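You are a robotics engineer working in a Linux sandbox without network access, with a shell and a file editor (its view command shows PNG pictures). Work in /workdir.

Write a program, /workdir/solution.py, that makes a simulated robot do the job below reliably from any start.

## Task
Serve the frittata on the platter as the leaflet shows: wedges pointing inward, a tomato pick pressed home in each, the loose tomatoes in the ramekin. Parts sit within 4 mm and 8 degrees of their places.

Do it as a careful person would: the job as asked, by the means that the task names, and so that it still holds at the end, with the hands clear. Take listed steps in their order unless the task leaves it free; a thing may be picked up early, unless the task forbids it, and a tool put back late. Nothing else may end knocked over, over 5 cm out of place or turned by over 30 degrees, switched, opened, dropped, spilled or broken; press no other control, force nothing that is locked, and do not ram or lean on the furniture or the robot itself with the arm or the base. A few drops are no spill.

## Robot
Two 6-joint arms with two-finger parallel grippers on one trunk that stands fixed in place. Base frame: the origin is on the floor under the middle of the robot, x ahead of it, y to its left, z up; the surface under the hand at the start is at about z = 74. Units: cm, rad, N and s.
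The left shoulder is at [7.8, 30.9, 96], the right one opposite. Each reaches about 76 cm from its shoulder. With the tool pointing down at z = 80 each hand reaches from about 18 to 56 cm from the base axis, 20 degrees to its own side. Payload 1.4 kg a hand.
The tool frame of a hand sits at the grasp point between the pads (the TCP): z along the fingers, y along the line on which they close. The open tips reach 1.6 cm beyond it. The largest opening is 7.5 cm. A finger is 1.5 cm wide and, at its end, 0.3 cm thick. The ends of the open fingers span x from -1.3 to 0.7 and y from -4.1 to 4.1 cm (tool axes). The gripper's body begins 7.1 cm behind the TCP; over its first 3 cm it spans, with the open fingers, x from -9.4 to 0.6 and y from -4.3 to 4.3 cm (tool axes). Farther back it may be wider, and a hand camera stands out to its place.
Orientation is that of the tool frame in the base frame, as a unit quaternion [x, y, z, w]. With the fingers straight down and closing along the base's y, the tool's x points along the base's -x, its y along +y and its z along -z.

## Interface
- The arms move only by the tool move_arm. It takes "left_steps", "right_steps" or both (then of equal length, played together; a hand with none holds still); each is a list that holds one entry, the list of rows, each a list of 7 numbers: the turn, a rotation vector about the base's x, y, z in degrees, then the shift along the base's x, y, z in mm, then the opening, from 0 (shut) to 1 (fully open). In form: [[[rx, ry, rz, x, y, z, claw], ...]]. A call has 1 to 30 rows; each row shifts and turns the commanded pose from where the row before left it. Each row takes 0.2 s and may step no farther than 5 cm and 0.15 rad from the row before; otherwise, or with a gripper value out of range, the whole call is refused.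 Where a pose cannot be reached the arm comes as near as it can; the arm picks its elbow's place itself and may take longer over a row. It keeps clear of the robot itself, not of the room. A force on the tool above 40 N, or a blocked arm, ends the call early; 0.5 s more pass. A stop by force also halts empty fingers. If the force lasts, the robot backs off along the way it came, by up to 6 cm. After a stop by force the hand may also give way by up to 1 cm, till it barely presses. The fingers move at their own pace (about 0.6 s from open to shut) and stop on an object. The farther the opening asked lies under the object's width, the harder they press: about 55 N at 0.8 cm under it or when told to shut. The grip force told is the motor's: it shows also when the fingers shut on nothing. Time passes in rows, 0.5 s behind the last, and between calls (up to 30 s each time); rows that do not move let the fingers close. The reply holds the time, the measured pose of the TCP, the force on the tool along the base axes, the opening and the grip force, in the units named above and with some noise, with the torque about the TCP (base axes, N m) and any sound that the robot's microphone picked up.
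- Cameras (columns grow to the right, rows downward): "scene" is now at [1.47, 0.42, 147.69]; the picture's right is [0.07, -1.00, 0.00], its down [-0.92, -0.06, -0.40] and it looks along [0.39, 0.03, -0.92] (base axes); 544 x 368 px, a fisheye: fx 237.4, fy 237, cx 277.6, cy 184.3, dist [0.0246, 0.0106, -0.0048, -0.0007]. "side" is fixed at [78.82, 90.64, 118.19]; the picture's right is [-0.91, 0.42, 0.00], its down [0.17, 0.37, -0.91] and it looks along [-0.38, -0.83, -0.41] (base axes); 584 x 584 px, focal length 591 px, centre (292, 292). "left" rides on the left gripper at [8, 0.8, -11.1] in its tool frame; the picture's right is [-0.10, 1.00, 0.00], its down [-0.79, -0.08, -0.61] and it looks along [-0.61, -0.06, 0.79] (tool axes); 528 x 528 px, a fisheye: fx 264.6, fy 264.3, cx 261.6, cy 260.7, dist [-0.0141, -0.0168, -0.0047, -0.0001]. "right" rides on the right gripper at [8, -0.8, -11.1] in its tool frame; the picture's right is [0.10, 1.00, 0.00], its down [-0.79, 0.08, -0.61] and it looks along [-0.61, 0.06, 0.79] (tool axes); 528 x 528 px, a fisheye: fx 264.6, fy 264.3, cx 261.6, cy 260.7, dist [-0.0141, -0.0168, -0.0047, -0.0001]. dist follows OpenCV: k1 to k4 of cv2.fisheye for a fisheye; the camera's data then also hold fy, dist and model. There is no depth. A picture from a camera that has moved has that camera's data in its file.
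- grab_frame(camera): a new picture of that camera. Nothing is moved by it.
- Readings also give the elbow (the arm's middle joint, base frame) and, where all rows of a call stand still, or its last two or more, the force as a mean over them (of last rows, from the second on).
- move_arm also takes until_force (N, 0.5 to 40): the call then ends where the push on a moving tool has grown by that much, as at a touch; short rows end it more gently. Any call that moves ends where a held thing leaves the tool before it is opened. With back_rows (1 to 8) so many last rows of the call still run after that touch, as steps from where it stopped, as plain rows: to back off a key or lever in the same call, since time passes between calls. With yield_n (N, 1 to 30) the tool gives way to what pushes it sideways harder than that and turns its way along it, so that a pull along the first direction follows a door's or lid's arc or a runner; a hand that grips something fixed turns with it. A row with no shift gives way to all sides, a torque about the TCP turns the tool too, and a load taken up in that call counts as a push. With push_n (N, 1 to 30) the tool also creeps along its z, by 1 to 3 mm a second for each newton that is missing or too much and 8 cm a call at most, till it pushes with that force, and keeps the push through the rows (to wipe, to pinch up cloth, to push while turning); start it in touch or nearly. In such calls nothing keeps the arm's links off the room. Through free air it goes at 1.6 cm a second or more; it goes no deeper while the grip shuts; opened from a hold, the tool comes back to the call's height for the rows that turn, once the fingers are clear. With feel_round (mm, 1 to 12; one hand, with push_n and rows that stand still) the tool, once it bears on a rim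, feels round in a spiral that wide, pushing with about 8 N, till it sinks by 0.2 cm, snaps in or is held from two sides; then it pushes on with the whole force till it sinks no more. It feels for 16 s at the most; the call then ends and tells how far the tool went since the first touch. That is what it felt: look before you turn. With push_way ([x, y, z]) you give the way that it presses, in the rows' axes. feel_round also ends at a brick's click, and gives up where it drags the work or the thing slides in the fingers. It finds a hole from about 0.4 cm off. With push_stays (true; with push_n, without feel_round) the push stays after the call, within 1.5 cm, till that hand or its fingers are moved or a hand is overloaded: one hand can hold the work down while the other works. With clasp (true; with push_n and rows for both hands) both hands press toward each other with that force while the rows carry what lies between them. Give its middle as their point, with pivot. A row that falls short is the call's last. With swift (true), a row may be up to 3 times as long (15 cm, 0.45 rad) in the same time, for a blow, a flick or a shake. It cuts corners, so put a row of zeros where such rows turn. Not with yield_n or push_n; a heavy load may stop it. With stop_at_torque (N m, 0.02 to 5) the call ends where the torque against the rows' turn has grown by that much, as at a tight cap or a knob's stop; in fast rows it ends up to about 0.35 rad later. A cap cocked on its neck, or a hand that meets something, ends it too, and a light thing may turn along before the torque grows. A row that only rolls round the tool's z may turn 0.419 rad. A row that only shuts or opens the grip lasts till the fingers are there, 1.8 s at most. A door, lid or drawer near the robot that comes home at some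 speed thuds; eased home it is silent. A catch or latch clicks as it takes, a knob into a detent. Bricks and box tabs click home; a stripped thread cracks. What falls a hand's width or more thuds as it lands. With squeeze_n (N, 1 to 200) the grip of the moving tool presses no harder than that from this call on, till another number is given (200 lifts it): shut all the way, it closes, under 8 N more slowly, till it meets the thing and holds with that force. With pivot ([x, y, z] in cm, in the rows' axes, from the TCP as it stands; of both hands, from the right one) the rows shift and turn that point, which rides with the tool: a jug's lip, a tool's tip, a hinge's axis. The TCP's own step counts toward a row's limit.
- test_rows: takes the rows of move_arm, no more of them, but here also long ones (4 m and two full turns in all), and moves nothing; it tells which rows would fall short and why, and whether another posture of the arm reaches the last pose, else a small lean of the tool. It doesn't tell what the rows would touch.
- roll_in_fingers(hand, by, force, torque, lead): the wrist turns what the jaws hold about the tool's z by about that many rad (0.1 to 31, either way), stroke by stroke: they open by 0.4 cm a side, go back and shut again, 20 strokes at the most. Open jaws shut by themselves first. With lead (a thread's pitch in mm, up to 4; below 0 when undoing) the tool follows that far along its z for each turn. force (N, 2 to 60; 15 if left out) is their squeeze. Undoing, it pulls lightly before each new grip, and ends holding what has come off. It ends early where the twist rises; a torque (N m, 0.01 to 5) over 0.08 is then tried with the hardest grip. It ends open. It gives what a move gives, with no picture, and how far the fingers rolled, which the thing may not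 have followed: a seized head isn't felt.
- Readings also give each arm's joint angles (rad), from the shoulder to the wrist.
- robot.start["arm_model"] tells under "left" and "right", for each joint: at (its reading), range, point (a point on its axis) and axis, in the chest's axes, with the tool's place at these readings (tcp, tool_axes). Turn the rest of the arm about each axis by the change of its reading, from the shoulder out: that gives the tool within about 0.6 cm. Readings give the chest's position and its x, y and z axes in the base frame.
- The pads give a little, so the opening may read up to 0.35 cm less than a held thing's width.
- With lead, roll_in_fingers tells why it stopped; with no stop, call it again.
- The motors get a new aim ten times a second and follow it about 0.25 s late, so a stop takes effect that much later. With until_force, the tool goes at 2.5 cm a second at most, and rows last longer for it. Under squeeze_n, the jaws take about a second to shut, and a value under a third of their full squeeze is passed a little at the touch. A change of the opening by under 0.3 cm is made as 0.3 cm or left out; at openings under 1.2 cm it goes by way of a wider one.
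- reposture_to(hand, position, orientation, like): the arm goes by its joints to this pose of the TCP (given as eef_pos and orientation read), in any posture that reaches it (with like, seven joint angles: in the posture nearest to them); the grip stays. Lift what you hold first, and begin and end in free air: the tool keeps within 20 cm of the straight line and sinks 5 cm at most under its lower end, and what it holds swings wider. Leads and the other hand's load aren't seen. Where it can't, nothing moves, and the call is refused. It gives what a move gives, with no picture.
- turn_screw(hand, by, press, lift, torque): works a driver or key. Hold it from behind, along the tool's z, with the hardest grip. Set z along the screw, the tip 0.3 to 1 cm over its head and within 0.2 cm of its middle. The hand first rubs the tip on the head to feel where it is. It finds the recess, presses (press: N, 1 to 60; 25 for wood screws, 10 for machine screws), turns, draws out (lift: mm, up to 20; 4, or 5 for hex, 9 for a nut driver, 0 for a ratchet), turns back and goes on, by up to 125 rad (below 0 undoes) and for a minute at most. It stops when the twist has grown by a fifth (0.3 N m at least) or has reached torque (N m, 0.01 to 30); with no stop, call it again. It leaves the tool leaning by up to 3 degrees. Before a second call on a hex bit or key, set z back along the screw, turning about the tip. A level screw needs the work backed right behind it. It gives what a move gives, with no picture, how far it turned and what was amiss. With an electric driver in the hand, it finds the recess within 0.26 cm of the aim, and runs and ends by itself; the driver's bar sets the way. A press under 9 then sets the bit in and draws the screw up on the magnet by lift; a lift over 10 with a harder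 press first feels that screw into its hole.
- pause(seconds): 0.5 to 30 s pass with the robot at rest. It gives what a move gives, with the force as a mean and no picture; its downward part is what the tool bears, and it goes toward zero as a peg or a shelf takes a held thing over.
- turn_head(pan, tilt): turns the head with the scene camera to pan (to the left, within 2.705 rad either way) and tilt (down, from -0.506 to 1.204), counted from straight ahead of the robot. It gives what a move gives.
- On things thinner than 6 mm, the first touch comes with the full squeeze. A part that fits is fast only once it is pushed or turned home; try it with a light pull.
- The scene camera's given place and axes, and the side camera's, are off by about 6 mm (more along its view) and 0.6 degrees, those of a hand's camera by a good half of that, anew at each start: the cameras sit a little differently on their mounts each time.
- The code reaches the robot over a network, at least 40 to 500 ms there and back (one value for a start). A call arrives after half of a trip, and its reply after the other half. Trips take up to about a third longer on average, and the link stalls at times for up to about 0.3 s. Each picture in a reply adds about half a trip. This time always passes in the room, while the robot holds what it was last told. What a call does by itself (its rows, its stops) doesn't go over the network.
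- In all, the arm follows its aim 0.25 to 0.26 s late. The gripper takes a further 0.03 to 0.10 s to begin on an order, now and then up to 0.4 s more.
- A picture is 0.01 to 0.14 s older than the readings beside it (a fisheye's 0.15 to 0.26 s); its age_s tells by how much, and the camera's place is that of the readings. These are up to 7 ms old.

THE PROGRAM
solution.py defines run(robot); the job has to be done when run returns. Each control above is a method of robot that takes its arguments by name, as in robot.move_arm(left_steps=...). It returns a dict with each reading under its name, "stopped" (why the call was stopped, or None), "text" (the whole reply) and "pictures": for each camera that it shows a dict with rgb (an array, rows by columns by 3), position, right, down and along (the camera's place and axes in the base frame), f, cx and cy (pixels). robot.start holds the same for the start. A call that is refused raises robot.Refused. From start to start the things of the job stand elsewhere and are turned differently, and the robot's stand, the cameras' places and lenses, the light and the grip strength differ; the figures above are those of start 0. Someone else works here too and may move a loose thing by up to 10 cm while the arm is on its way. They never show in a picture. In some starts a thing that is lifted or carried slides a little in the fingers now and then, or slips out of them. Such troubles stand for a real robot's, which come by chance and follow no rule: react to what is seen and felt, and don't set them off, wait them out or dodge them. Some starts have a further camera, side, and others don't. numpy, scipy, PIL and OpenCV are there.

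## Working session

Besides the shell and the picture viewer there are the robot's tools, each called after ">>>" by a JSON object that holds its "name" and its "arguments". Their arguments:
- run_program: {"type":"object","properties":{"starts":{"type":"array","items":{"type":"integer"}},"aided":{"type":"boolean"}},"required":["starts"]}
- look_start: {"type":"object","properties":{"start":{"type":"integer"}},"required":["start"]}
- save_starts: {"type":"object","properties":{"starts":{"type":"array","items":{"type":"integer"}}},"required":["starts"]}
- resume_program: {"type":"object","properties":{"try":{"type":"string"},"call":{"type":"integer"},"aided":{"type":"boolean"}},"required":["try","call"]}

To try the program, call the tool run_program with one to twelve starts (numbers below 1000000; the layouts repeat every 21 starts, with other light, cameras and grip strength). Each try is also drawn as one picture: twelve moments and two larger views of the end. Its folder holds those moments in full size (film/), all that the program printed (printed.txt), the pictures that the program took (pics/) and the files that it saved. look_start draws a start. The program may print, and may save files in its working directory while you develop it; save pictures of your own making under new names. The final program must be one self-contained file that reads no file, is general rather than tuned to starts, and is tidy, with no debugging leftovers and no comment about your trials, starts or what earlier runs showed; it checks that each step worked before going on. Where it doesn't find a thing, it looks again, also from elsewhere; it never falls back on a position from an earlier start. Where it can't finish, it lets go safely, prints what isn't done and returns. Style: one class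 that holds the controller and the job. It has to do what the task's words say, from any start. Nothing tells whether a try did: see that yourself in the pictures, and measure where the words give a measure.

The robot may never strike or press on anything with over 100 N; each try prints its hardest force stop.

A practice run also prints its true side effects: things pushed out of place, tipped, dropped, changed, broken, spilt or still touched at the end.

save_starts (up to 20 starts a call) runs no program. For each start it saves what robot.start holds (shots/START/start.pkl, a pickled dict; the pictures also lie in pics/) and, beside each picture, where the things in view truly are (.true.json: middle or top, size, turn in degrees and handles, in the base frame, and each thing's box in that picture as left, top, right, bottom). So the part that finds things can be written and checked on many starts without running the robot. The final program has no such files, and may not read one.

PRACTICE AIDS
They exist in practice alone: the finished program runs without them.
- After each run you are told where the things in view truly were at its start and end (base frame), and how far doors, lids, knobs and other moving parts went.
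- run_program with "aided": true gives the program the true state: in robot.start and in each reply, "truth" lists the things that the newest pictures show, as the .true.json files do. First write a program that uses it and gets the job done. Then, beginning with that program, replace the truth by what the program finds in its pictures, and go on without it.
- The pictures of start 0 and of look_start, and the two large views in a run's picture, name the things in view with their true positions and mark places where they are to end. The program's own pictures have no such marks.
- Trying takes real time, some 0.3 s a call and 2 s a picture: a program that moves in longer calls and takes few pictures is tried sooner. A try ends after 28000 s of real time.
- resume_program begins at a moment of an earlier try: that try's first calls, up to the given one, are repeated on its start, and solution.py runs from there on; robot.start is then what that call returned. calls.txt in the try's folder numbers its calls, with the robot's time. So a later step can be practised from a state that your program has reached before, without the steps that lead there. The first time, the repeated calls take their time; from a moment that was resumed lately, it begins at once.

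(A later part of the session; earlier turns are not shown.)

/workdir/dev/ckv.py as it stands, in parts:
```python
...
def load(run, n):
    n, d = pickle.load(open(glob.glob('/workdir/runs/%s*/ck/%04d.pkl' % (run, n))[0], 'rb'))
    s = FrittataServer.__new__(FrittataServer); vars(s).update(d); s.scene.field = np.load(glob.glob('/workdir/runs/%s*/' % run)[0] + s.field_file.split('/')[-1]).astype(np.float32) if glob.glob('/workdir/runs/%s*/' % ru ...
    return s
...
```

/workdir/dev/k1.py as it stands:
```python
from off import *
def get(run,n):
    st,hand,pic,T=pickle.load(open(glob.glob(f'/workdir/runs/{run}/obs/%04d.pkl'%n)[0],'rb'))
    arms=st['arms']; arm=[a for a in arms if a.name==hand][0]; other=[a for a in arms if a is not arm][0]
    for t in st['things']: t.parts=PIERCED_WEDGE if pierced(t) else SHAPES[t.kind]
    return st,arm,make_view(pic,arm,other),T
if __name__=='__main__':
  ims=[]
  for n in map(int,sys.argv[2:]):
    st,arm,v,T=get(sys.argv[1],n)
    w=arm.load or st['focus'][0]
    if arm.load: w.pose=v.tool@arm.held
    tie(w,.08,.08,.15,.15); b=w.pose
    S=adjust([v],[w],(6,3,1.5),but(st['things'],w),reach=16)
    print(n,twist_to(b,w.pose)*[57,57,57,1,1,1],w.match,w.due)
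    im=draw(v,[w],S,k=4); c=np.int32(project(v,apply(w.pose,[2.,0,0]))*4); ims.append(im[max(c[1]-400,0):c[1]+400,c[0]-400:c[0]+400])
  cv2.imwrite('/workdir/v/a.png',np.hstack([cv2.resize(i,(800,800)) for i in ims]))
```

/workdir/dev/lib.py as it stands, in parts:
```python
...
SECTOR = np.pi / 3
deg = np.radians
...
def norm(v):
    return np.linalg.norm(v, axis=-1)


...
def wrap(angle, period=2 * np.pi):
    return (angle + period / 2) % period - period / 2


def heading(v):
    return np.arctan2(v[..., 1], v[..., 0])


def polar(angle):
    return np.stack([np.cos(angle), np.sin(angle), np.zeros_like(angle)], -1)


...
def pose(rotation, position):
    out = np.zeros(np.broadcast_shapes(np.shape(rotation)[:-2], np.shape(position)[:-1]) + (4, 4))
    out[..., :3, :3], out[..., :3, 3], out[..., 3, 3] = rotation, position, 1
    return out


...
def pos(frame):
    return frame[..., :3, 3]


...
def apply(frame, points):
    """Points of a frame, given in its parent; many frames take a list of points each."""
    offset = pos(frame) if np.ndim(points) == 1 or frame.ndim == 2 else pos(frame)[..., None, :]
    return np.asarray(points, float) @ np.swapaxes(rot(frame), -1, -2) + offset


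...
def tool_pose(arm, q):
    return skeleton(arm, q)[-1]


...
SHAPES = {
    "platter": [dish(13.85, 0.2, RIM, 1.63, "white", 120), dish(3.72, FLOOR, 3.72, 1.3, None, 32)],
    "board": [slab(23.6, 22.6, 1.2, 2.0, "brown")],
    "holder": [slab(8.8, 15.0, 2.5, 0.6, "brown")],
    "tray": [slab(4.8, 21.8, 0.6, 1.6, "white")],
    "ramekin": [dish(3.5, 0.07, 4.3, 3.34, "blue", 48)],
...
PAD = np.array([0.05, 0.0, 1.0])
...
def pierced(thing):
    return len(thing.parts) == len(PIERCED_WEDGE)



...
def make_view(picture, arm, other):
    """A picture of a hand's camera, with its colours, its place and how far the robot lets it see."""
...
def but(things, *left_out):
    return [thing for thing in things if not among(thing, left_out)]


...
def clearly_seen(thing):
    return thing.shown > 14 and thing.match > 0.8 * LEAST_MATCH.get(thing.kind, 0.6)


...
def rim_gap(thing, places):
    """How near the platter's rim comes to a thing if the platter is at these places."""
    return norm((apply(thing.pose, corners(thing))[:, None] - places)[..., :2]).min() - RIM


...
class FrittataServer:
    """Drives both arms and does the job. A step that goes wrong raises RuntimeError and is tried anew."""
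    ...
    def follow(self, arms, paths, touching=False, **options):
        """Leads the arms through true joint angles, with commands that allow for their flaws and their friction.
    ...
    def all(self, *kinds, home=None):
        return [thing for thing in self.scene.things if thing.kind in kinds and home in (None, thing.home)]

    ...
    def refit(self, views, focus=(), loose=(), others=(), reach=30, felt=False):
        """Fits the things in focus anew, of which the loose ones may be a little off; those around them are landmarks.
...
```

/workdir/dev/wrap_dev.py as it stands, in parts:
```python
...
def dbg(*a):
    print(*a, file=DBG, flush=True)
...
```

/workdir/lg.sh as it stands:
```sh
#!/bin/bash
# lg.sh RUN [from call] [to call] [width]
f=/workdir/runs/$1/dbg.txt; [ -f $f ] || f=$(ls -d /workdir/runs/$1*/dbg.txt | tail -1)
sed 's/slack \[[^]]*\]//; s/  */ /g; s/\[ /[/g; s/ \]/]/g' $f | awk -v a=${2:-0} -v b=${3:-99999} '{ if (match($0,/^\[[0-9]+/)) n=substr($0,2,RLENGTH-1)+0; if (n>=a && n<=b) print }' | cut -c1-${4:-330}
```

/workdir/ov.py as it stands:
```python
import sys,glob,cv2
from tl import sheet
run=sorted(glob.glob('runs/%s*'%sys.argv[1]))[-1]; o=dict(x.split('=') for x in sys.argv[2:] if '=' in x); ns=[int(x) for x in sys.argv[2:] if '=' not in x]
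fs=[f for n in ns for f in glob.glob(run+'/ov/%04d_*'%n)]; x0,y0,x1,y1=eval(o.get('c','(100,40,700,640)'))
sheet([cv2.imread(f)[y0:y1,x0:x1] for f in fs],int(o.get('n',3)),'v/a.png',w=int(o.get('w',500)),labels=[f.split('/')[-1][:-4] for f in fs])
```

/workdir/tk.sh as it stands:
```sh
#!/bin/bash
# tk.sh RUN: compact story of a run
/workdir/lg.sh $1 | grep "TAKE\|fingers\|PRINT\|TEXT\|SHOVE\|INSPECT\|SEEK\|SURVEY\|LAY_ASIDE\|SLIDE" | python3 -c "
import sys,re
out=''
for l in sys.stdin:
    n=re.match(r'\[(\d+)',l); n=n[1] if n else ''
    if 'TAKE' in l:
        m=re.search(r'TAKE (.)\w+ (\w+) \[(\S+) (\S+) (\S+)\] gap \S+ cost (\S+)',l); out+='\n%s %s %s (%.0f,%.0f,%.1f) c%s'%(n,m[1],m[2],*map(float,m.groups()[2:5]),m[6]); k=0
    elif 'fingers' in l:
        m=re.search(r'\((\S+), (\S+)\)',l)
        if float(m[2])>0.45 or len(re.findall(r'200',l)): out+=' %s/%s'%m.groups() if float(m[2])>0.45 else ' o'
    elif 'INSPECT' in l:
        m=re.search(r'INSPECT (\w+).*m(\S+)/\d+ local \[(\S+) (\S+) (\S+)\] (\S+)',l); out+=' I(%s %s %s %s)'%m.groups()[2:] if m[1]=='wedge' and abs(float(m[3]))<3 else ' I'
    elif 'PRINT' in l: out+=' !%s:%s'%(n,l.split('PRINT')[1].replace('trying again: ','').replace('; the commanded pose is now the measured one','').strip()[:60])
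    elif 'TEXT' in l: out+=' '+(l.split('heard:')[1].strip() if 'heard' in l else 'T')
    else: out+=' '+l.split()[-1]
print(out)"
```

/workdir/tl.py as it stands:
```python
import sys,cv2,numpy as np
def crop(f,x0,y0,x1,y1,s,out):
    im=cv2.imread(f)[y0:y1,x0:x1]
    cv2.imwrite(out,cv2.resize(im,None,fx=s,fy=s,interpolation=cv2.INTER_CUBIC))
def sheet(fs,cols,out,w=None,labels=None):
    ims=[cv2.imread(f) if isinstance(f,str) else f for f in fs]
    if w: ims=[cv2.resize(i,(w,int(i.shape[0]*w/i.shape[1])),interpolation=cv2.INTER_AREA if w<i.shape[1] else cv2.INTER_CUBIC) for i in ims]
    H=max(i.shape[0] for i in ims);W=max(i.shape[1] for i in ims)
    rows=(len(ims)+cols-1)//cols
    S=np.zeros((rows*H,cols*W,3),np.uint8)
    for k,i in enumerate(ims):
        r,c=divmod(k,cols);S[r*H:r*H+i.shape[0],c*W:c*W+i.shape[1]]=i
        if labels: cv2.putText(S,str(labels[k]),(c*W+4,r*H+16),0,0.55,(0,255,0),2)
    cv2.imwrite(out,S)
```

View /workdir/v/a.png

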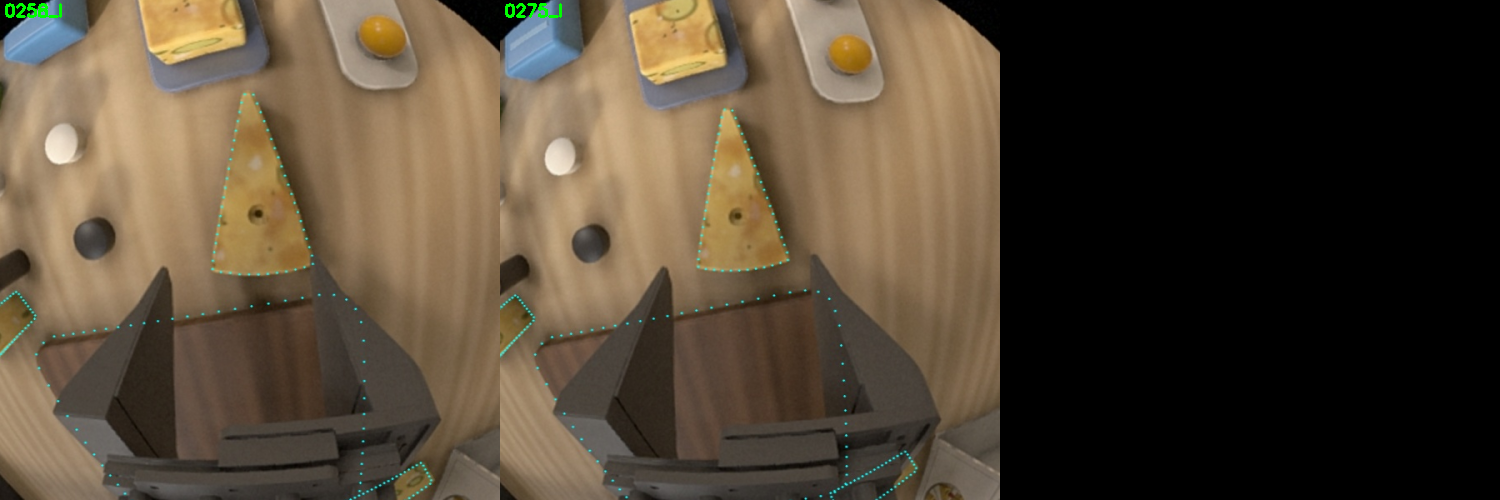

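```bash
cd /workdir/dev; cat > k14.py <<'E'
from k1 import *
import os,re
for run in sorted(glob.glob('../runs/049_*')+glob.glob('../runs/05*_*')):
    if len(sys.argv)>1 and not any(a in run for a in sys.argv[1:]): continue
    f0=sorted(glob.glob(run+'/obs/*.pkl'))[0]; st=pickle.load(open(f0,'rb'))[0]; arms={a.name:a for a in st['arms']}
    txt=[int(m[1]) for m in re.finditer(r'TEXT (\d+) (stopped|\w+ hand out of reach)',open(run+'/dbg.txt').read())]
    f=open(run+'/follow.pkl','rb'); out=[]; N=0; E=[]
    while True:
        try: d=pickle.load(f)
        except EOFError: break
        a=arms[d['hand']]
        if d['touching'] or d['n']<48: continue
        e=apply(tool_pose(a,d['t1']),PAD)-apply(tool_pose(a,d['goal']),PAD); N+=1; E.append(norm(e))
        if norm(e)>1.2: out.append('%d%s r%d %s el%.2f%s'%(d['n'],d['hand'][0],d['rows'],e.round(1),d['goal'][2],' after-stop' if any(d['n']-6<=t<=d['n']+2 for t in txt) else ''))
    print(run[8:],N,'p50 %.2f p90 %.2f p99 %.2f'%tuple(np.percentile(E,[50,90,99])),'stops',txt); print('     ',' | '.join(out))
E
python k14.py | cut -c1-900
```

```text
049_start0 305 p50 0.16 p90 0.41 p99 0.88 stops [118, 138, 208, 273, 482, 834]
      272l r20 [ 1.1 16.   0.6] el0.53 after-stop | 322l r6 [ 1. -1.  2.] el0.18 | 481l r26 [ 8.3 35.3 -0.8] el1.56 after-stop
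049_start1 279 p50 0.12 p90 0.30 p99 0.63 stops [121]
      
049_start10 276 p50 0.12 p90 0.31 p99 0.59 stops [65, 126, 243, 288, 589]
      
049_start13 248 p50 0.12 p90 0.35 p99 0.66 stops [81, 164, 356]
      607r r6 [1.  0.2 1.2] el2.04
049_start15 254 p50 0.11 p90 0.33 p99 0.60 stops [131, 151]
      
049_start17 305 p50 0.16 p90 0.41 p99 1.40 stops [134, 375]
      396l r6 [0.7 0.1 1.3] el0.99 | 397l r6 [0.7 0.  1.3] el0.99 | 398l r6 [0.7 0.1 1.3] el0.99 | 399l r6 [0.7 0.  1.2] el0.99
049_start2 274 p50 0.13 p90 0.29 p99 0.76 stops [443]
      
050_start11 280 p50 0.14 p90 0.32 p99 0.50 stops [101, 120]
      
050_start12 320 p50 0.17 p90 0.35 p99 0.64 stops [176, 741]
      174r r6 [0.9 0.3 1.2] el2.02 after-stop
050_start14 376 p50 0.16 p90 0.40 p99 2.80 stops [289, 409, 478]
      193l r6 [-0.4  0.3 -1.2] el0.57 | 255l r42 [-0.8 -0.1 -1.5] el0.35 | 258l r6 [0.9 0.1 1.7] el0.39 | 260l r6 [0.7 0.  1.9] el0.41 | 261l r6 [1.2 0.1 2. ] el0.41 | 262l r6 [1.6 0.1 2.6] el0.41 | 263l r6 [1.2 0.  2. ] el0.41 | 266l r11 [0.6 0.  1. ] el0.91 | 286l r24 [ 2.3 -0.1  3.8] el0.87 | 288l r6 [2.9 0.2 3.6] el0.81 after-stop | 290l r30 [-0.7 -0.3 -2.6] el1.98 after-stop | 293l r5 [-1.1 -0.2 -1. ] el1.97 after-stop | 296l r6 [-0.5 -0.2  1.2] el2.01 | 306l r8 [ 1.6  0.  -2.6] el1.78
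050_start19 379 p50 0.12 p90 0.31 p99 0.67 stops [58, 166, 185, 443, 672, 723]
      57l r26 [ 13.2 -25.1  -0.2] el1.82 after-stop
050_start3 313 p50 0.14 p90 0.37 p99 0.61 stops []
      
050_start4 503 p50 0.15 p90 0.39 p99 0.82 stops [714, 796, 811]
      266l r7 [-0.3  0.3 -1.2] el0.68 | 795r r14 [-2.2  0.2 -3.5] el0.00 after-stop | 810r r20 [0.6 0.1 1.3] el1.55 after-stop
050_start5 490 p50 0.15 p90 0.40 p99 3.71 stops [103, 347, 644, 644, 720]
      294l r28 [-0.5  0.4 -1. ] el0.34 | 346l r21 [ 5.6  6.9 -0. ] el1.63 after-stop | 644l r25 [-0.  -0.3  2.2] el1.63 after-stop | 1092r r6 [0.8 1.7 3.4] el1.05 | 1093r r6 [0.7 1.8 3.2] el1.05 | 1094r r6 [0.7 2.  3.1] el1.05 | 1095r r6 [0.8 2.4 3.1] el1.05 | 1100r r70 [-0.8 -1.5 -3.3] el1.69
050_start6 307 p50 0.17 p90 0.42 p99 0.93 stops []
      245l r6 [-0.4  0.5 -1.1] el0.56
050_start7 502 p50 0.13 p90 0.35 p99 0.70 stops [100, 120, 455]
      572l r6 [1.  0.2 1.3] el0.39
```

```bash
cd /workdir/dev; cat fin.py; python fin.py 050; cd ..; for s in 3 7 12; do echo == $s; ./tk.sh 050_start$s | grep "pick\|wedge" | cut -c1-210; done
```

```text
from off import *
import glob,re
for run in sys.argv[1:]:
  for d in sorted(glob.glob('/workdir/runs/%s*'%run)):
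    n,st=pickle.load(open(sorted(glob.glob(d+'/ck/*.pkl'))[-1],'rb')); pl=st['platter']; out=[]
    tr=[l for l in open(d+'/dbg.txt') if 'TR end' in l]
    if not tr: continue
    T=eval(tr[0][tr[0].index('[(') :]); yaw=float(re.search(r'\] (-?[\d.]+) \[\(',tr[0])[1])
    for t in st['scene'].things:
        if t.kind=='wedge':
            L=inverse(pl.pose)@t.pose; k=int(np.floor(heading(pos(t.pose)-pos(pl.pose))/SECTOR))%6; a=(np.floor(heading(pos(L))/SECTOR)+.5)*SECTOR
            e=pos(L)@about(2,a)-[9.08,0,2.1]; u=[x for x in T if x[0]==k]
            out.append((k,'%d[%5.2f %5.2f|%4.1f %4.1f t%d]'%(k,e[0],e[1],*(u[0][1:3] if u else (9,9)),t.tries)))
    print(d[-11:],'yaw %.1f/%.0f'%(np.degrees(wrap(heading(pl.pose[:3,0]),SECTOR)),yaw+90),*[o for _,o in sorted(out)])
050_start11 yaw 1.7/2 0[ 0.10  0.09| 0.0  0.2 t0] 1[ 0.12 -0.03| 0.1  0.1 t1] 2[-0.18 -0.14| 0.0 -0.1 t0] 3[-0.17  0.14|-0.0 -0.0 t0] 4[-0.02  0.05|-0.1 -0.1 t0] 5[-0.01  0.07|-0.1  0.0 t0]
050_start12 yaw -2.6/-2 0[ 0.02  0.07| 0.0  0.1 t1] 1[-0.06  0.09| 0.0  0.1 t0] 2[-0.12 -0.04|-0.0 -0.1 t1] 3[-0.04 -0.04|-0.0 -0.2 t0] 4[ 0.18 -0.26| 0.0 -0.4 t2] 5[ 0.10 -0.06| 0.0 -0.1 t1]
050_start14 yaw 0.5/0 0[-0.01  0.19|-0.0  0.3 t1] 0[22.20  1.85|-0.0  0.3 t0] 1[34.13  7.25| 9.0  9.0 t1] 1[43.45 12.98| 9.0  9.0 t0] 4[ 6.11  1.14| 9.0  9.0 t5] 5[ 0.01  0.06|-0.0  0.1 t1]
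050_start19 yaw 4.0/4 0[-0.02  0.11| 0.0  0.3 t0] 1[ 0.02  0.00|-0.0  0.2 t0] 2[-0.03 -0.06| 0.0 -0.0 t0] 3[-0.16  0.12|-0.1  0.1 t0] 4[-0.02  0.08|-0.2  0.1 t0] 5[ 0.02  0.16| 0.0  0.3 t0]
/050_start3 yaw 0.9/1 0[ 0.11 -0.01| 0.1  0.1 t0] 1[ 0.02 -0.17| 0.1 -0.1 t1] 2[-0.24  0.07|-0.0 -0.0 t1] 3[-0.09 -0.10|-0.0 -0.3 t0] 4[-0.31 -0.01|-0.4 -0.2 t3] 5[ 0.15 -0.07|-0.0 -0.0 t0]
/050_start4 yaw 2.2/0 0[ 0.11  0.10| 0.2  0.7 t3] 1[ 0.05 -0.31| 0.3  0.0 t3] 2[ 0.08  0.06| 0.2  0.1 t4] 3[-0.14 -0.10|-0.3  0.0 t2] 4[-0.33 -0.24|-0.6  0.1 t7] 5[-0.08  0.16|-0.3  0.7 t4]
/050_start5 yaw 0.6/1 0[ 0.02 -0.08| 0.0  0.0 t0] 1[-0.20 -0.02|-0.2  0.0 t2] 2[-0.17 -0.04|-0.1 -0.2 t1] 3[-0.02  0.01|-0.1 -0.2 t0] 4[-0.08 -0.03|-0.2 -0.2 t2] 5[ 0.11  0.13| 0.0  0.1 t0]
/050_start6 yaw 1.0/1 0[ 0.15 -0.25| 0.0 -0.2 t4] 1[-0.00 -0.07|-0.1  0.0 t0] 2[-0.13  0.08|-0.1  0.1 t0] 3[-0.13  0.01|-0.0 -0.1 t0] 4[ 0.05 -0.03| 0.1 -0.2 t2] 5[-0.01 -0.04|-0.1 -0.2 t0]
/050_start7 yaw -3.7/-3 0[ 0.14 -0.04| 0.0  0.1 t2] 1[-0.01 -0.01|-0.1  0.1 t1] 2[-0.09 -0.03| 0.2 -0.1 t3] 3[ 0.13  0.16| 0.3 -0.1 t0] 4[-0.28 -0.06|-0.4 -0.2 t13] 5[ 0.10  0.02|-0.1 -0.1 t2]
== 3
48 l wedge (36,0,75.3) c1.5 5.04/2.7 4.9/8.6 LAY_ASIDE
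86 r pick (39,-13,75.5) c1.6 2.31/3.3 LAY_ASIDE SLIDE_PLATTER 0.59/27.5
269 l wedge (60,10,76.5) c2.6 I
275 l wedge (59,10,76.5) c2.6 3.67/3.9 3.53/10.0 I(0.12 -0.03 -0. -0)
298 l wedge (61,36,75.3) c2.8 I
303 l wedge (61,36,75.3) c2.8 3.67/3.0 3.53/8.4 I(0.08 -0.12 0. -1)
330 l wedge (49,14,76.5) c3.3 3.67/1.9 3.53/9.2 I(-0.14 0.02 0. -0)
354 l wedge (58,19,76.5) c2.4 5.0/3.9 4.87/9.0 I(-0.11 -0.05 0. 0)
378 l wedge (31,52,75.3) c2.0 I
383 l wedge (31,52,75.3) c2.0 5.04/2.9 4.9/8.6 I(0.32 0.05 0.01 0)
407 l wedge (42,1,76.1) c3.6 5.04/2.7 4.79/12.5 I(-0.02 0.08 -0.01 -0)
430 l wedge (65,26,76.3) c0.8 I
434 l wedge (64,27,76.3) c0.8 5.08/2.6 4.83/11.9 LAY_ASIDE
458 l wedge (31,52,76.4) c1.7 5.0/3.3 4.87/9.4 I(-0.31 0.2 0. -0)
485 l wedge (35,-5,76.1) c2.7 5.04/3.0 4.79/12.9 I(-0.02 0.06 0. -1)
510 r pick (26,-24,75.2) c0.8 2.31/2.9 2.17/20.5 snap I(0.1 0.09 -0.01 -1)
555 r pick (28,-38,75.2) c0.4 2.31/2.6 2.17/20.6 snap I(0.06 -0.07 -0.03 -0)
598 r pick (36,-45,75.2) c0.1 2.31/3.0 2.17/19.7 snap I(0.26 0.16 -0.03 2)
644 l wedge (42,1,76.1) c0.6 5.04/2.6 4.79/12.2 I(0.19 -0.14 -0. 0)
666 r pick (48,-27,75.5) c1.5 2.31/3.9 2.17/21.3 snap I(0.36 -0.08 -0.01 0)
712 l wedge (43,-18,76.1) c3.2 3.67/3.5 3.57/10.9 I(-0.54 -0.03 -0.01 -3)
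736 l wedge (43,-17,76.1) c4.2 3.71/7.6 3.64/13.0 I(-0.54 -0.09 -0.01 -1)
761 l wedge (43,-17,76.1) c5.6 3.74/5.6 3.64/11.6 I(-0.26 0.01 -0.03 -3)
785 r pick (35,-36,75.2) c1.6 2.31/3.0 2.17/21.1 snap I(0.32 -0.04 -0.02 0)
831 l wedge (34,-4,76.1) c2.5 3.64/1.8 3.5/9.0 I(-0.08 0.02 -0.01 -0)
853 r pick (48,-50,75.2) c3.7 2.34/3.3 LAY_ASIDE
871 r pick (33,-48,75.2) c0.1 2.31/3.9 2.17/21.0 snap I(0. -0.19 -0.02 -0) I !922:the frittata is served
== 7
48 l wedge (35,9,75.3) c1.5 5.04/2.3 4.82/11.2 LAY_ASIDE
70 r pick (37,-7,75.2) c1.6 2.35/1.9 LAY_ASIDE SLIDE_PLATTER 0.43/31.5 T !104:the hand is not on the rim SLIDE_PLATTER 0.38/30.6 T !124:the hand is not on the rim
325 l wedge (45,24,76.5) c1.2 !328:the wedge is not where it was SEEK
334 l wedge (48,32,76.5) c1.2 5.04/2.6 4.82/10.8 I(0.2 0.14 -0.03 -0)
359 l wedge (45,26,76.5) c2.6 5.06/1.8 4.82/11.3 I(0.33 0.03 0.02 -0)
385 l wedge (42,-9,76.1) c5.5 3.72/5.1 3.62/11.1 I(-0.05 -0.03 0.02 -0)
404 l wedge (33,48,75.3) c2.5 4.99/3.5 4.85/8.9 I(-0.32 0.25 -0.01 1)
431 l wedge (51,5,76.1) c4.3 5.02/3.0 4.8/12.3 I(0.03 0.07 -0.01 0)
450 l wedge (58,32,76.5) c1.8 T 5.04/2.3 4.8/11.3 I(0.19 -0.27 0.02 0)
476 l wedge (35,-3,76.1) c2.3 5.04/2.2 4.8/10.8 I(-0.12 -0.08 0.01 -0)
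496 l wedge (61,45,76.0) c6.9 3.17/2.0 2.93/11.7 I(0.27 -0.25 0.01 -2)
520 l wedge (44,10,76.1) c1.9 5.04/2.2 4.82/12.2 I(0.05 0.03 -0.02 1) SHOVE I SHOVE SEEK
562 l wedge (71,35,75.2) c11.8 I
567 l wedge (71,35,75.6) c5.8 4.94/0.5 4.82/3.8 4.68/9.3 LAY_ASIDE
596 l wedge (33,48,75.3) c2.2 5.04/3.1 4.82/11.4 I(0.06 -0.17 0.01 -0)
619 r pick (30,-33,75.2) c0.1 2.35/1.9 2.16/19.5 snap I(-0.01 0.07 -0.03 -0)
661 r pick (43,-43,75.2) c0.3 2.3/2.6 2.16/19.8 snap I(0.05 -0.27 0.01 -0)
710 l wedge (42,-9,76.1) c7.0 3.72/4.1 3.6/10.4 I(0.25 0.32 0.02 -1)
736 l wedge (44,10,76.1) c0.3 5.04/2.3 4.82/11.5 I(0.01 0.04 -0. 0)
757 l wedge (43,-9,76.1) c8.5 3.72/4.6 3.62/10.6 I(0.04 0.19 0.01 0)
778 r pick (35,-20,75.2) c1.6 2.3/3.2 2.16/19.6 snap I(0.07 0.18 -0.01 -0)
822 r pick (36,-40,75.2) c1.7 2.3/2.6 2.16/17.9 snap I(-0.07 -0.04 -0.02 0)
872 r pick (51,-42,75.2) c2.1 2.33/2.4 2.16/17.7 snap I(0.23 0.04 -0.01 -0)
914 l wedge (43,-8,76.1) c2.5 3.67/3.2 3.55/9.2 I(-0.14 -0.76 0. 11)
937 l wedge (41,-8,76.1) c4.0 3.77/5.7 3.67/11.4 I(-0.44 -0.51 0. 13)
960 l wedge (50,-4,76.0) c2.5 3.65/3.2 3.53/10.2 I(0.27 -0.15 -0.02 10)
985 l wedge (42,-8,76.1) c5.5 3.74/6.8 3.67/11.3 I(-0.38 -0.01 -0. -2)
1009 l wedge (51,-5,76.1) c4.0 3.65/4.6 3.55/10.0 I(0.12 0.18 -0.04 1)
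1031 l wedge (42,-8,76.1) c7.0 3.72/4.6 3.62/10.9 I(-0.28 -0.25 -0. 15)
1057 l wedge (42,-8,76.1) c8.5 3.74/5.8 3.65/11.4 I(-0.36 -0.2 -0. 1)
1080 l wedge (42,-8,76.1) c10.0 3.72/3.9 3.6/8.7 I(-0.37 -0.32 -0. 9)
1106 l wedge (42,-8,76.1) c11.5 3.72/6.9 3.65/12.0 I(-0.47 -0.28 -0. 7)
1129 l wedge (42,-8,76.1) c13.0 3.74/5.2 3.65/10.3 I(-0.44 -0.29 0. 12)
1153 l wedge (42,-8,76.1) c14.5 3.74/4.8 3.65/10.9 I(-0.5 -0.39 -0. 8)
1174 l wedge (36,5,76.0) c1.2 5.04/3.8 4.9/9.1 I(-0.24 -0.01 -0.01 -1)
1195 l wedge (42,-8,76.1) c16.0 3.72/6.4 3.65/12.0 I(-0.01 -0.7 0.01 10)
1216 l wedge (35,5,76.1) c2.4 5.02/3.8 4.82/12.6 I(0.1 0.15 0.01 -1)
1241 l wedge (42,-9,76.1) c17.5 3.72/4.9 3.62/10.7 I(-0.64 -0.22 -0. 12)
1262 l wedge (42,-8,76.1) c19.0 3.74/6.0 3.67/11.9 I(-0.43 0.29 -0.01 -8)
1286 l wedge (43,-8,76.1) c20.5 3.7/6.0 3.6/10.8 I(-0.37 0.02 -0.01 -2)
1308 r pick (48,-27,75.2) c3.5 2.33/3.4 2.16/17.5 snap I(0.2 0.02 -0.02 2)
1356 l wedge (51,5,76.0) c2.6 3.72/3.5 3.6/9.5 I(0.26 0.1 -0.02 0)
1379 l wedge (35,6,76.1) c5.0 5.04/2.7 4.8/11.7 I(0.17 -0.11 0.21 -2)
1403 l wedge (51,5,76.1) c4.0 3.77/7.8 3.7/12.4 I(0.1 0.09 -0.01 0) I !1432:the frittata is served
== 12
48 l wedge (35,2,75.3) c1.5 5.05/2.4 4.91/8.4 LAY_ASIDE
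69 r pick (31,-17,75.2) c1.6 2.34/2.5 LAY_ASIDE
84 l pick (33,-9,75.2) c1.6 2.35/1.8 LAY_ASIDE SLIDE_PLATTER 0.57/32.7
237 l wedge (52,35,76.5) c1.3 5.03/4.1 4.89/9.9 I(0.02 0.06 0. -0)
261 l wedge (42,32,75.3) c2.5 I
265 l wedge (42,32,75.3) c2.5 3.67/4.9 3.57/10.8 I(0.03 -0.11 -0. 1)
289 l wedge (31,52,75.3) c2.6 5.03/3.5 4.9/9.4 I(-0.16 0.24 0.01 -0)
314 l wedge (51,2,76.1) c4.8 5.05/2.0 4.83/12.5 I(0.08 0.06 -0.01 -0)
336 l wedge (64,38,76.0) c5.3 3.05/1.2 2.86/13.5 I(-0.02 -0.01 0.01 -1)
360 l wedge (68,18,76.6) c3.7 I
366 l wedge (68,18,76.5) c3.8 3.23/5.0 3.14/11.0 LAY_ASIDE SEEK
393 l wedge (30,52,75.3) c0.3 5.05/1.6 4.84/12.6 I(0.15 0.05 0.02 1) SHOVE I SHOVE SEEK
439 l wedge (74,26,75.5) c6.0 I
444 l wedge (74,26,75.9) c4.7 5.08/7.0 5.01/12.1 LAY_ASIDE SEEK
471 l wedge (30,53,75.3) c2.6 5.04/3.2 4.83/12.6 I(0.01 0.03 0.01 -0)
497 r pick (46,-41,75.8) c0.2 2.34/2.2 2.17/20.4 snap I(-0.08 0.34 -0.02 0)
544 l wedge (51,2,76.1) c2.5 3.75/6.2 3.68/12.4 I(-0. 0.16 -0. -1)
570 r pick (35,-38,75.2) c1.6 2.32/3.3 2.17/20.0 snap I(-0.04 0.1 -0. 0)
616 r pick (27,14,75.2) c1.6 2.32/2.5 2.17/20.3 snap I(-0.17 0.03 -0.01 -0)
660 r pick (47,-30,75.2) c2.5 2.32/2.8 2.16/17.5 snap I(0.27 0.07 -0.02 1)
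707 l wedge (35,3,76.1) c2.5 3.63/0.7 3.51/5.5 3.43/11.7 I(-0.02 -0.09 -0.01 -0)
735 l wedge (50,-7,76.1) c2.5 T 3.68/2.5 3.56/8.6 o I(0.15 0.08 -0.03 1)
757 r pick (68,-28,75.2) c2.6 2.3/3.8 2.17/20.2 snap I(0.08 -0.22 -0.01 1)
804 l wedge (42,-11,76.1) c2.5 3.68/6.2 3.6/11.2 I(-0.05 -0.29 -0.01 10)
832 l wedge (42,-11,76.1) c4.0 3.71/5.7 3.64/11.7 I(0.13 -0.17 -0.01 5)
855 r pick (34,-46,75.2) c4.7 2.31/3.4 2.17/19.6 snap I(0.01 -0.09 -0. 0) I !921:the frittata is served
```

```bash
cd /workdir; ./lg.sh 050_start7 1031 1130 330 | grep -v "PARK\|STEP\|SET_DOWN\|release" | sed 's/| platter[^|]*//' | cut -c1-250; python ov.py 050_start7 1083 1090 1093 1095 1106 | tail -1; ls runs/050_start7/ov | sed -n '/^1080/,/^1129/p' | tr '\n' ' '
```

```text
[1031 2434s] INSPECT wedge d [-0.05 0.14 1.23 0.21 0.09 -0.04] m0.84/306 local [0.12 0.18 -0.04] 1 platter [42.81 0.62 74.] -3.5 elev [79, 56]
[1031 2434s] TAKE left wedge [42.27 -8.06 76.1] gap 5.9 cost 7.0 ybt [-96. -0. 38.] at [0.84 -0. 0.3] I
[1033 2440s] obs l | wedge [42.27 -8.06 76.1] -95.8 d[0. 0. 0. 0. 0. 0.] m0.81/126 true [42.4, -8.1, 76.1] -95.0/0
[1034 2443s] settle l 1 [0.05 0.09 0.]
[1036 2448s] settle l 2 [-0.07 0.02 -0.1]
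[1037 2449s] fingers 3.67 (3.72, 4.6)
[1039 2451s] fingers 0.00 14 (3.62, 10.9)
[1040 2451s] obs l | wedge [42.79 -8.44 76.08] -109.7 d[0.09 -0.08 -13.8 0.52 -0.37 -0.02] m0.84/74 true [42.5, -8.1, 76.1] -95.0/0
[1043 2457s] obs l | HELD [0.64 0.2 0.99] at [41.82 -8.67 77.06] d[-0.06 0.25 -0.29 -0. -0.01 0.01] m0.80/93 b38 true [41.7, -8.4, 77.1] -79.0/1
[1045 2463s] settle l 2 [0.04 -0.14 0.3]
[1049 2473s] settle l 3 [0.04 0.13 -0.13]
[1050 2474s] fingers 5.42 (5.42, 0.0)
[1057 2492s] INSPECT wedge d [-0.04 0.13 15.11 -0.2 0.28 -0.] m0.86/285 local [-0.28 -0.25 -0.] 15 platter [42.8 0.61 74.] -3.2 elev [80, 42]
[1057 2492s] TAKE left wedge [42.06 -8.16 76.1] gap 5.9 cost 8.5 ybt [-78. -0. 38.] at [0.84 0. 0.3] I
[1059 2497s] obs l | wedge [42.06 -8.16 76.1] -78.3 d[0. 0. 0. 0. 0. 0.] m0.85/129 true [42.2, -8.2, 76.1] -79.0/0
[1060 2501s] settle l 1 [-0.01 -0.05 0.]
[1062 2506s] settle l 2 [-0.02 0.07 -0.06]
[1063 2507s] fingers 3.65 (3.74, 5.8)
[1065 2508s] fingers 0.00 14 (3.65, 11.4)
[1066 2508s] obs l | wedge [42.19 -8.52 76.09] -80.5 d[0.07 -0.11 -2.18 0.13 -0.35 -0.01] m0.84/70 true [42.1, -8.2, 76.1] -79.0/0
[1069 2514s] obs l | HELD [0.66 -0.01 0.96] at [42.08 -8.51 77.17] d[0.56 -0.09 -0.48 0. -0.04 0.] m0.88/85 b38 true [42.1, -8.2, 77.2] -91.0/1
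[1071 2520s] settle l 2 [-0.08 0.12 0.09]
[1072 2523s] settle l 0 [0.13 0.03 -0.14]
[1073 2524s] fingers 5.45 (5.45, 0.0)
[1080 2542s] INSPECT wedge d [-0.08 0.08 1.56 -0.15 0.38 -0.] m0.82/287 local [-0.36 -0.2 -0.] 1 platter [42.81 0.63 74.] -3.1 elev [80, 43]
[1080 2542s] TAKE left wedge [42.14 -8.07 76.1] gap 5.9 cost 10.0 ybt [-92. -0. 38.] at [0.84 0. 0.3] I
[1082 2547s] obs l | wedge [42.14 -8.07 76.1] -91.7 d[0. 0. 0. 0. 0. 0.] m0.85/125 true [42.3, -8.1, 76.1] -92.0/0
[1083 2550s] settle l 1 [0.14 0.04 0.09]
[1085 2555s] settle l 2 [0.03 -0.03 0.03]
[1086 2556s] fingers 3.67 (3.72, 3.9)
[1088 2558s] fingers 0.00 14 (3.6, 8.7)
[1089 2558s] obs l | wedge [42.41 -8.46 76.09] -101.1 d[0.1 -0.09 -9.35 0.28 -0.39 -0.01] m0.83/69 true [42.2, -8.1, 76.1] -92.0/0
[1092 2564s] obs l | HELD [0.49 0.11 0.99] at [41.86 -8.46 77.03] d[0.62 0.06 -0.47 0. -0. 0.01] m0.81/80 b38 true [41.7, -8.1, 77.1] -84.0/1
[1094 2570s] settle l 2 [0.08 -0.11 0.15]
[1098 2580s] settle l 3 [0.18 0.09 -0.15]
[1099 2581s] fingers 5.40 (5.4, 0.2)
[1106 2599s] INSPECT wedge d [-0.03 0.11 8.59 -0.31 0.38 -0.] m0.87/285 local [-0.37 -0.32 -0.] 9 platter [42.81 0.62 74.] -3.2 elev [80, 42]
[1106 2599s] TAKE left wedge [42.01 -8.06 76.1] gap 5.9 cost 11.5 ybt [-85. -0. 38.] at [0.84 -0. 0.3] I
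[1108 2604s] obs l | wedge [42.01 -8.06 76.1] -84.5 d[0. 0. 0. 0. 0. 0.] m0.80/127 true [42.1, -8.1, 76.1] -85.0/0
[1109 2608s] settle l 1 [-0.05 0.06 -0.04]
[1110 2610s] settle l 1 [-0.01 0.04 -0.12]
[1111 2611s] fingers 3.62 (3.72, 6.9)
[1113 2613s] fingers 0.00 14 (3.65, 12.0)
[1114 2613s] obs l | wedge [42.26 -8.45 76.09] -92.5 d[0.05 -0.1 -7.9 0.26 -0.39 -0.01] m0.84/70 true [42.1, -8.1, 76.1] -85.0/0
[1117 2619s] obs l | HELD [0.67 0.11 1.03] at [42.16 -8.69 77.25] d[0.56 -0.03 -0.71 0.01 -0.01 0.01] m0.82/88 b38 true [42.0, -8.3, 77.3] -85.0/1
[1119 2624s] settle l 2 [0.09 -0.08 0.22]
[1121 2630s] settle l 1 [0.04 -0.04 -0.17]
[1122 2631s] fingers 5.45 (5.45, 0.0)
[1129 2649s] INSPECT wedge d [-0.03 0.15 7.12 -0.25 0.48 -0.] m0.85/285 local [-0.47 -0.28 -0.] 7 platter [42.81 0.62 74.] -3.1 elev [81, 43]
[1129 2649s] TAKE left wedge [42.06 -7.97 76.1] gap 5.9 cost 13.0 ybt [-86. -0. 38.] at [0.84 -0. 0.3] I
1080_i0.jpg 1080_i1.jpg 1082_l.jpg 1089_l.jpg 1092_l.jpg 1106_i0.jpg 1106_i1.jpg 1108_l.jpg 1114_l.jpg 1117_l.jpg 1129_i0.jpg 
```

```bash
cd /workdir; python ov.py 050_start7 1033 1040 1043 1082 1089 1092 'c=(200,150,600,550)'
```

```text
(no output)
```

View /workdir/v/a.png

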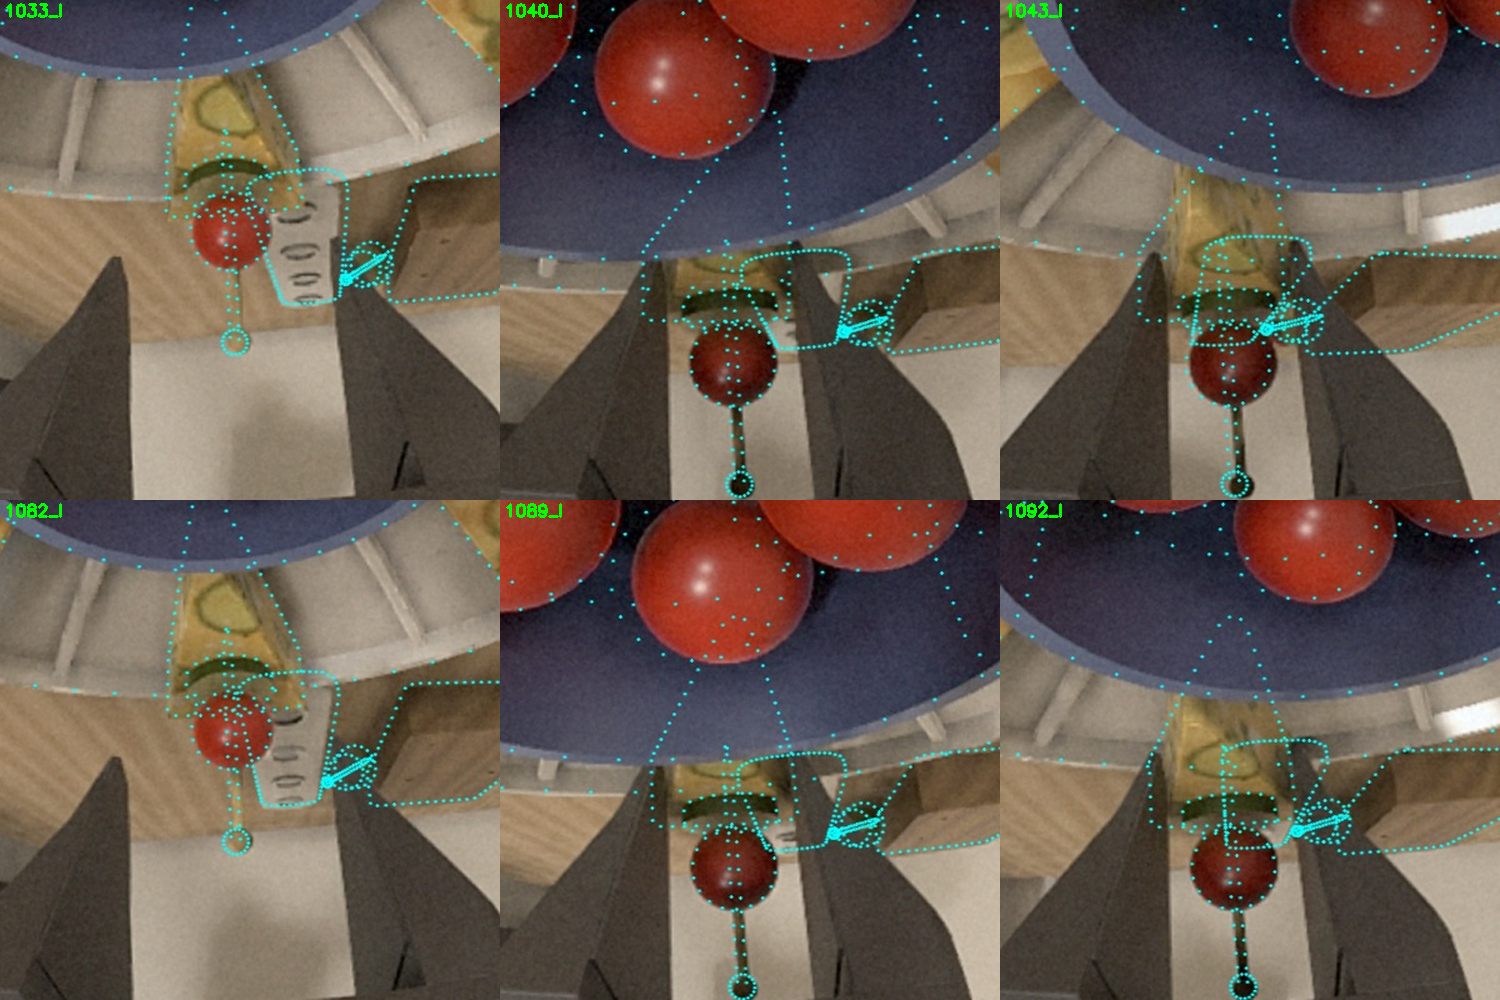

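```bash
cd /workdir/dev; cat k12.py; cat > k15.py <<'E'
from off import *
import lib
def getins(f):
    st,hand,pics,ways,T=pickle.load(open(f,'rb'))
    arms=st['arms']; arm=[a for a in arms if a.name==hand][0]; other=[a for a in arms if a is not arm][0]
    for t in st['things']: t.parts=lib.PIERCED_WEDGE if pierced(t) else lib.SHAPES[t.kind]
    views=[]
    for p,w in zip(pics,ways): arm.way=w; views.append(make_view(p,arm,other))
    s=FrittataServer.__new__(FrittataServer); s.scene=Record(things=st['things']); s.arms=arms; s.platter=st['platter']; s.lost=[]
    return s,st['thing'],views,T
def truth(T,t):
    m=[u for u in T if u['name'].split()[-1]==t.kind]
    return min(m,key=lambda u:norm(np.array(u['centre'])-pos(t.pose))) if m else None
def one(f):
    s,thing,views,T=getins(f)
    if rim_gap(thing,pos(s.platter.pose))>=0 or len(views)<2: return
    served=[s.platter,*s.all('ramekin','wedge',home=True)]
    try: s.refit(views,[thing,*served],[thing])
    except RuntimeError: return
    P=truth(T,s.platter)
    if not P: return
    out=[]
    for t in [thing]+but(served,thing):
        u=truth(T,t)
        if u and t is not s.platter and t.kind in('wedge','ramekin') and clearly_seen(t):
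            out.append((t.kind,t is thing,pierced(t),(pos(t.pose)-pos(s.platter.pose))[:2]-(np.array(u['centre'])-P['centre'])[:2],heading(pos(t.pose)-pos(s.platter.pose)),t.shown))
    return dict(f=f,hand=views[0].arm.name,n=len(views),out=out,abs=pos(s.platter.pose)[:2]-P['centre'][:2],yaw=np.degrees(wrap(heading(s.platter.pose[:3,0])-deg(P['yaw']+90),SECTOR)),eyes=[pos(v.eye)-pos(s.platter.pose) for v in views],shown=s.platter.shown)
if __name__=='__main__':
    from multiprocessing import Pool
    F=sorted(f for r in sys.argv[2:] for f in glob.glob('../runs/%s*/ins/*.pkl'%r))
    with Pool(2) as p: R=[r for r in p.map(one,F,4) if r]
    pickle.dump(R,open(sys.argv[1],'wb'))
E
cat > k15r.py <<'E'
from off import *
R=pickle.load(open(sys.argv[1],'rb'))
R=[r for r in R if 'start14' not in r['f'] and 'start4/' not in r['f']]
for name,sel in (('left2',lambda r:r['hand']=='left'),('right2',lambda r:r['hand']=='right' and r['n']==2),('right3',lambda r:r['n']==3)):
    S=[r for r in R if sel(r)]
    print(name,len(S),'abs',np.mean([r['abs'] for r in S],0),'yaw %.2f+-%.2f'%(np.mean([r['yaw'] for r in S]),np.std([r['yaw'] for r in S])))
    for lab,c in (('ramekin',lambda o:o[0]=='ramekin'),('focus wedge',lambda o:o[0]=='wedge' and o[1]),('other wedge',lambda o:o[0]=='wedge' and not o[1])):
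        E=np.array([o[3] for r in S for o in r['out'] if c(o)]); A=np.array([o[4] for r in S for o in r['out'] if c(o)])
        if len(E): print('   %-12s n%3d mean'%(lab,len(E)),E.mean(0),'std',E.std(0),'radial %.3f'%(E*polar(A)[:,:2]).sum(1).mean(),'rms %.3f max %.2f'%(np.sqrt((E**2).mean()),norm(E).max()))
E
export OMP_NUM_THREADS=1 OPENBLAS_NUM_THREADS=1; time python k15.py r15.pkl 049 050; python k15r.py r15.pkl
```

```text
from k1 import *
import re, lib
pin=lib.pin_depth
rows=[]
def est(run,n,felt,fit=True):
    st,arm,v,T=get(run,n)
    s=FrittataServer.__new__(FrittataServer); s.arms=st['arms']; s.scene=Record(things=st['things']); s.platter=st['platter']; s.lost=[]
    w=st['focus'][0]
    if arm.load: arm.load.pose=v.tool@arm.held
    if fit: s.refit([v],[w],[w],[arm.load] if arm.load else [],12,felt)
    P=[u for u in T if 'platter' in u['name']][0]; W=min([u for u in T if 'wedge' in u['name']],key=lambda u:norm(np.array(u['centre'])-pos(w.pose)))
    return (pos(w.pose)-pos(s.platter.pose)-np.array(W['centre'])+P['centre'])[:2]
for d in sorted(glob.glob('/workdir/runs/049*')):
    run=d.split('/')[-1]; L=open(d+'/dbg.txt').read().split('\n'); ns=[]
    for i,l in enumerate(L):
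        if 'PIERCE' in l: ns=[]
        elif ' obs ' in l: ns.append(int(l[1:].split()[0]))
        elif 'TRUE_UP' in l:
            n=int(L[i+1][1:].split()[0]) if ' obs ' in L[i+1] else None
            if not n: continue
            lib.pin_depth=lambda t,v:t
            r=[*est(run,ns[0],False,False),*est(run,ns[0],False),*est(run,ns[-1],False),*est(run,n,True)]; rows.append(r); print(run[-7:],n,len(ns),np.array(r),flush=True)
R=np.array(rows); print('rms',np.sqrt(np.mean(R**2,0))); print('mean',R.mean(0)); c=R[:,6:]-R[:,4:6]+R[:,:2]; print('comp',np.sqrt(np.mean(c**2,0)),'diff',np.sqrt(np.mean((R[:,6:]-R[:,4:6])**2,0)))
left2 161 abs [-0.12 -0.02] yaw -0.09+-0.41
   ramekin      n161 mean [ 0.07 -0.03] std [0.08 0.05] radial 0.061 rms 0.085 max 0.27
   focus wedge  n161 mean [0.1  0.01] std [0.08 0.07] radial 0.018 rms 0.100 max 0.33
   other wedge  n455 mean [ 0.06 -0.  ] std [0.08 0.08] radial -0.002 rms 0.090 max 0.33
right2 102 abs [-0.05  0.06] yaw -0.09+-0.36
   ramekin      n102 mean [ 0.07 -0.06] std [0.07 0.06] radial 0.076 rms 0.095 max 0.30
   focus wedge  n 84 mean [ 0.07 -0.04] std [0.06 0.07] radial 0.029 rms 0.087 max 0.26
   other wedge  n379 mean [ 0.05 -0.04] std [0.06 0.09] radial 0.000 rms 0.090 max 1.27
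right3 14 abs [-0.12  0.14] yaw -0.09+-0.33
   ramekin      n 14 mean [ 0.12 -0.1 ] std [0.07 0.03] radial 0.121 rms 0.121 max 0.27
   other wedge  n 84 mean [ 0.1  -0.05] std [0.06 0.06] radial 0.003 rms 0.102 max 0.25
real	2m27.045s
user	4m44.307s
sys	0m1.934s
```

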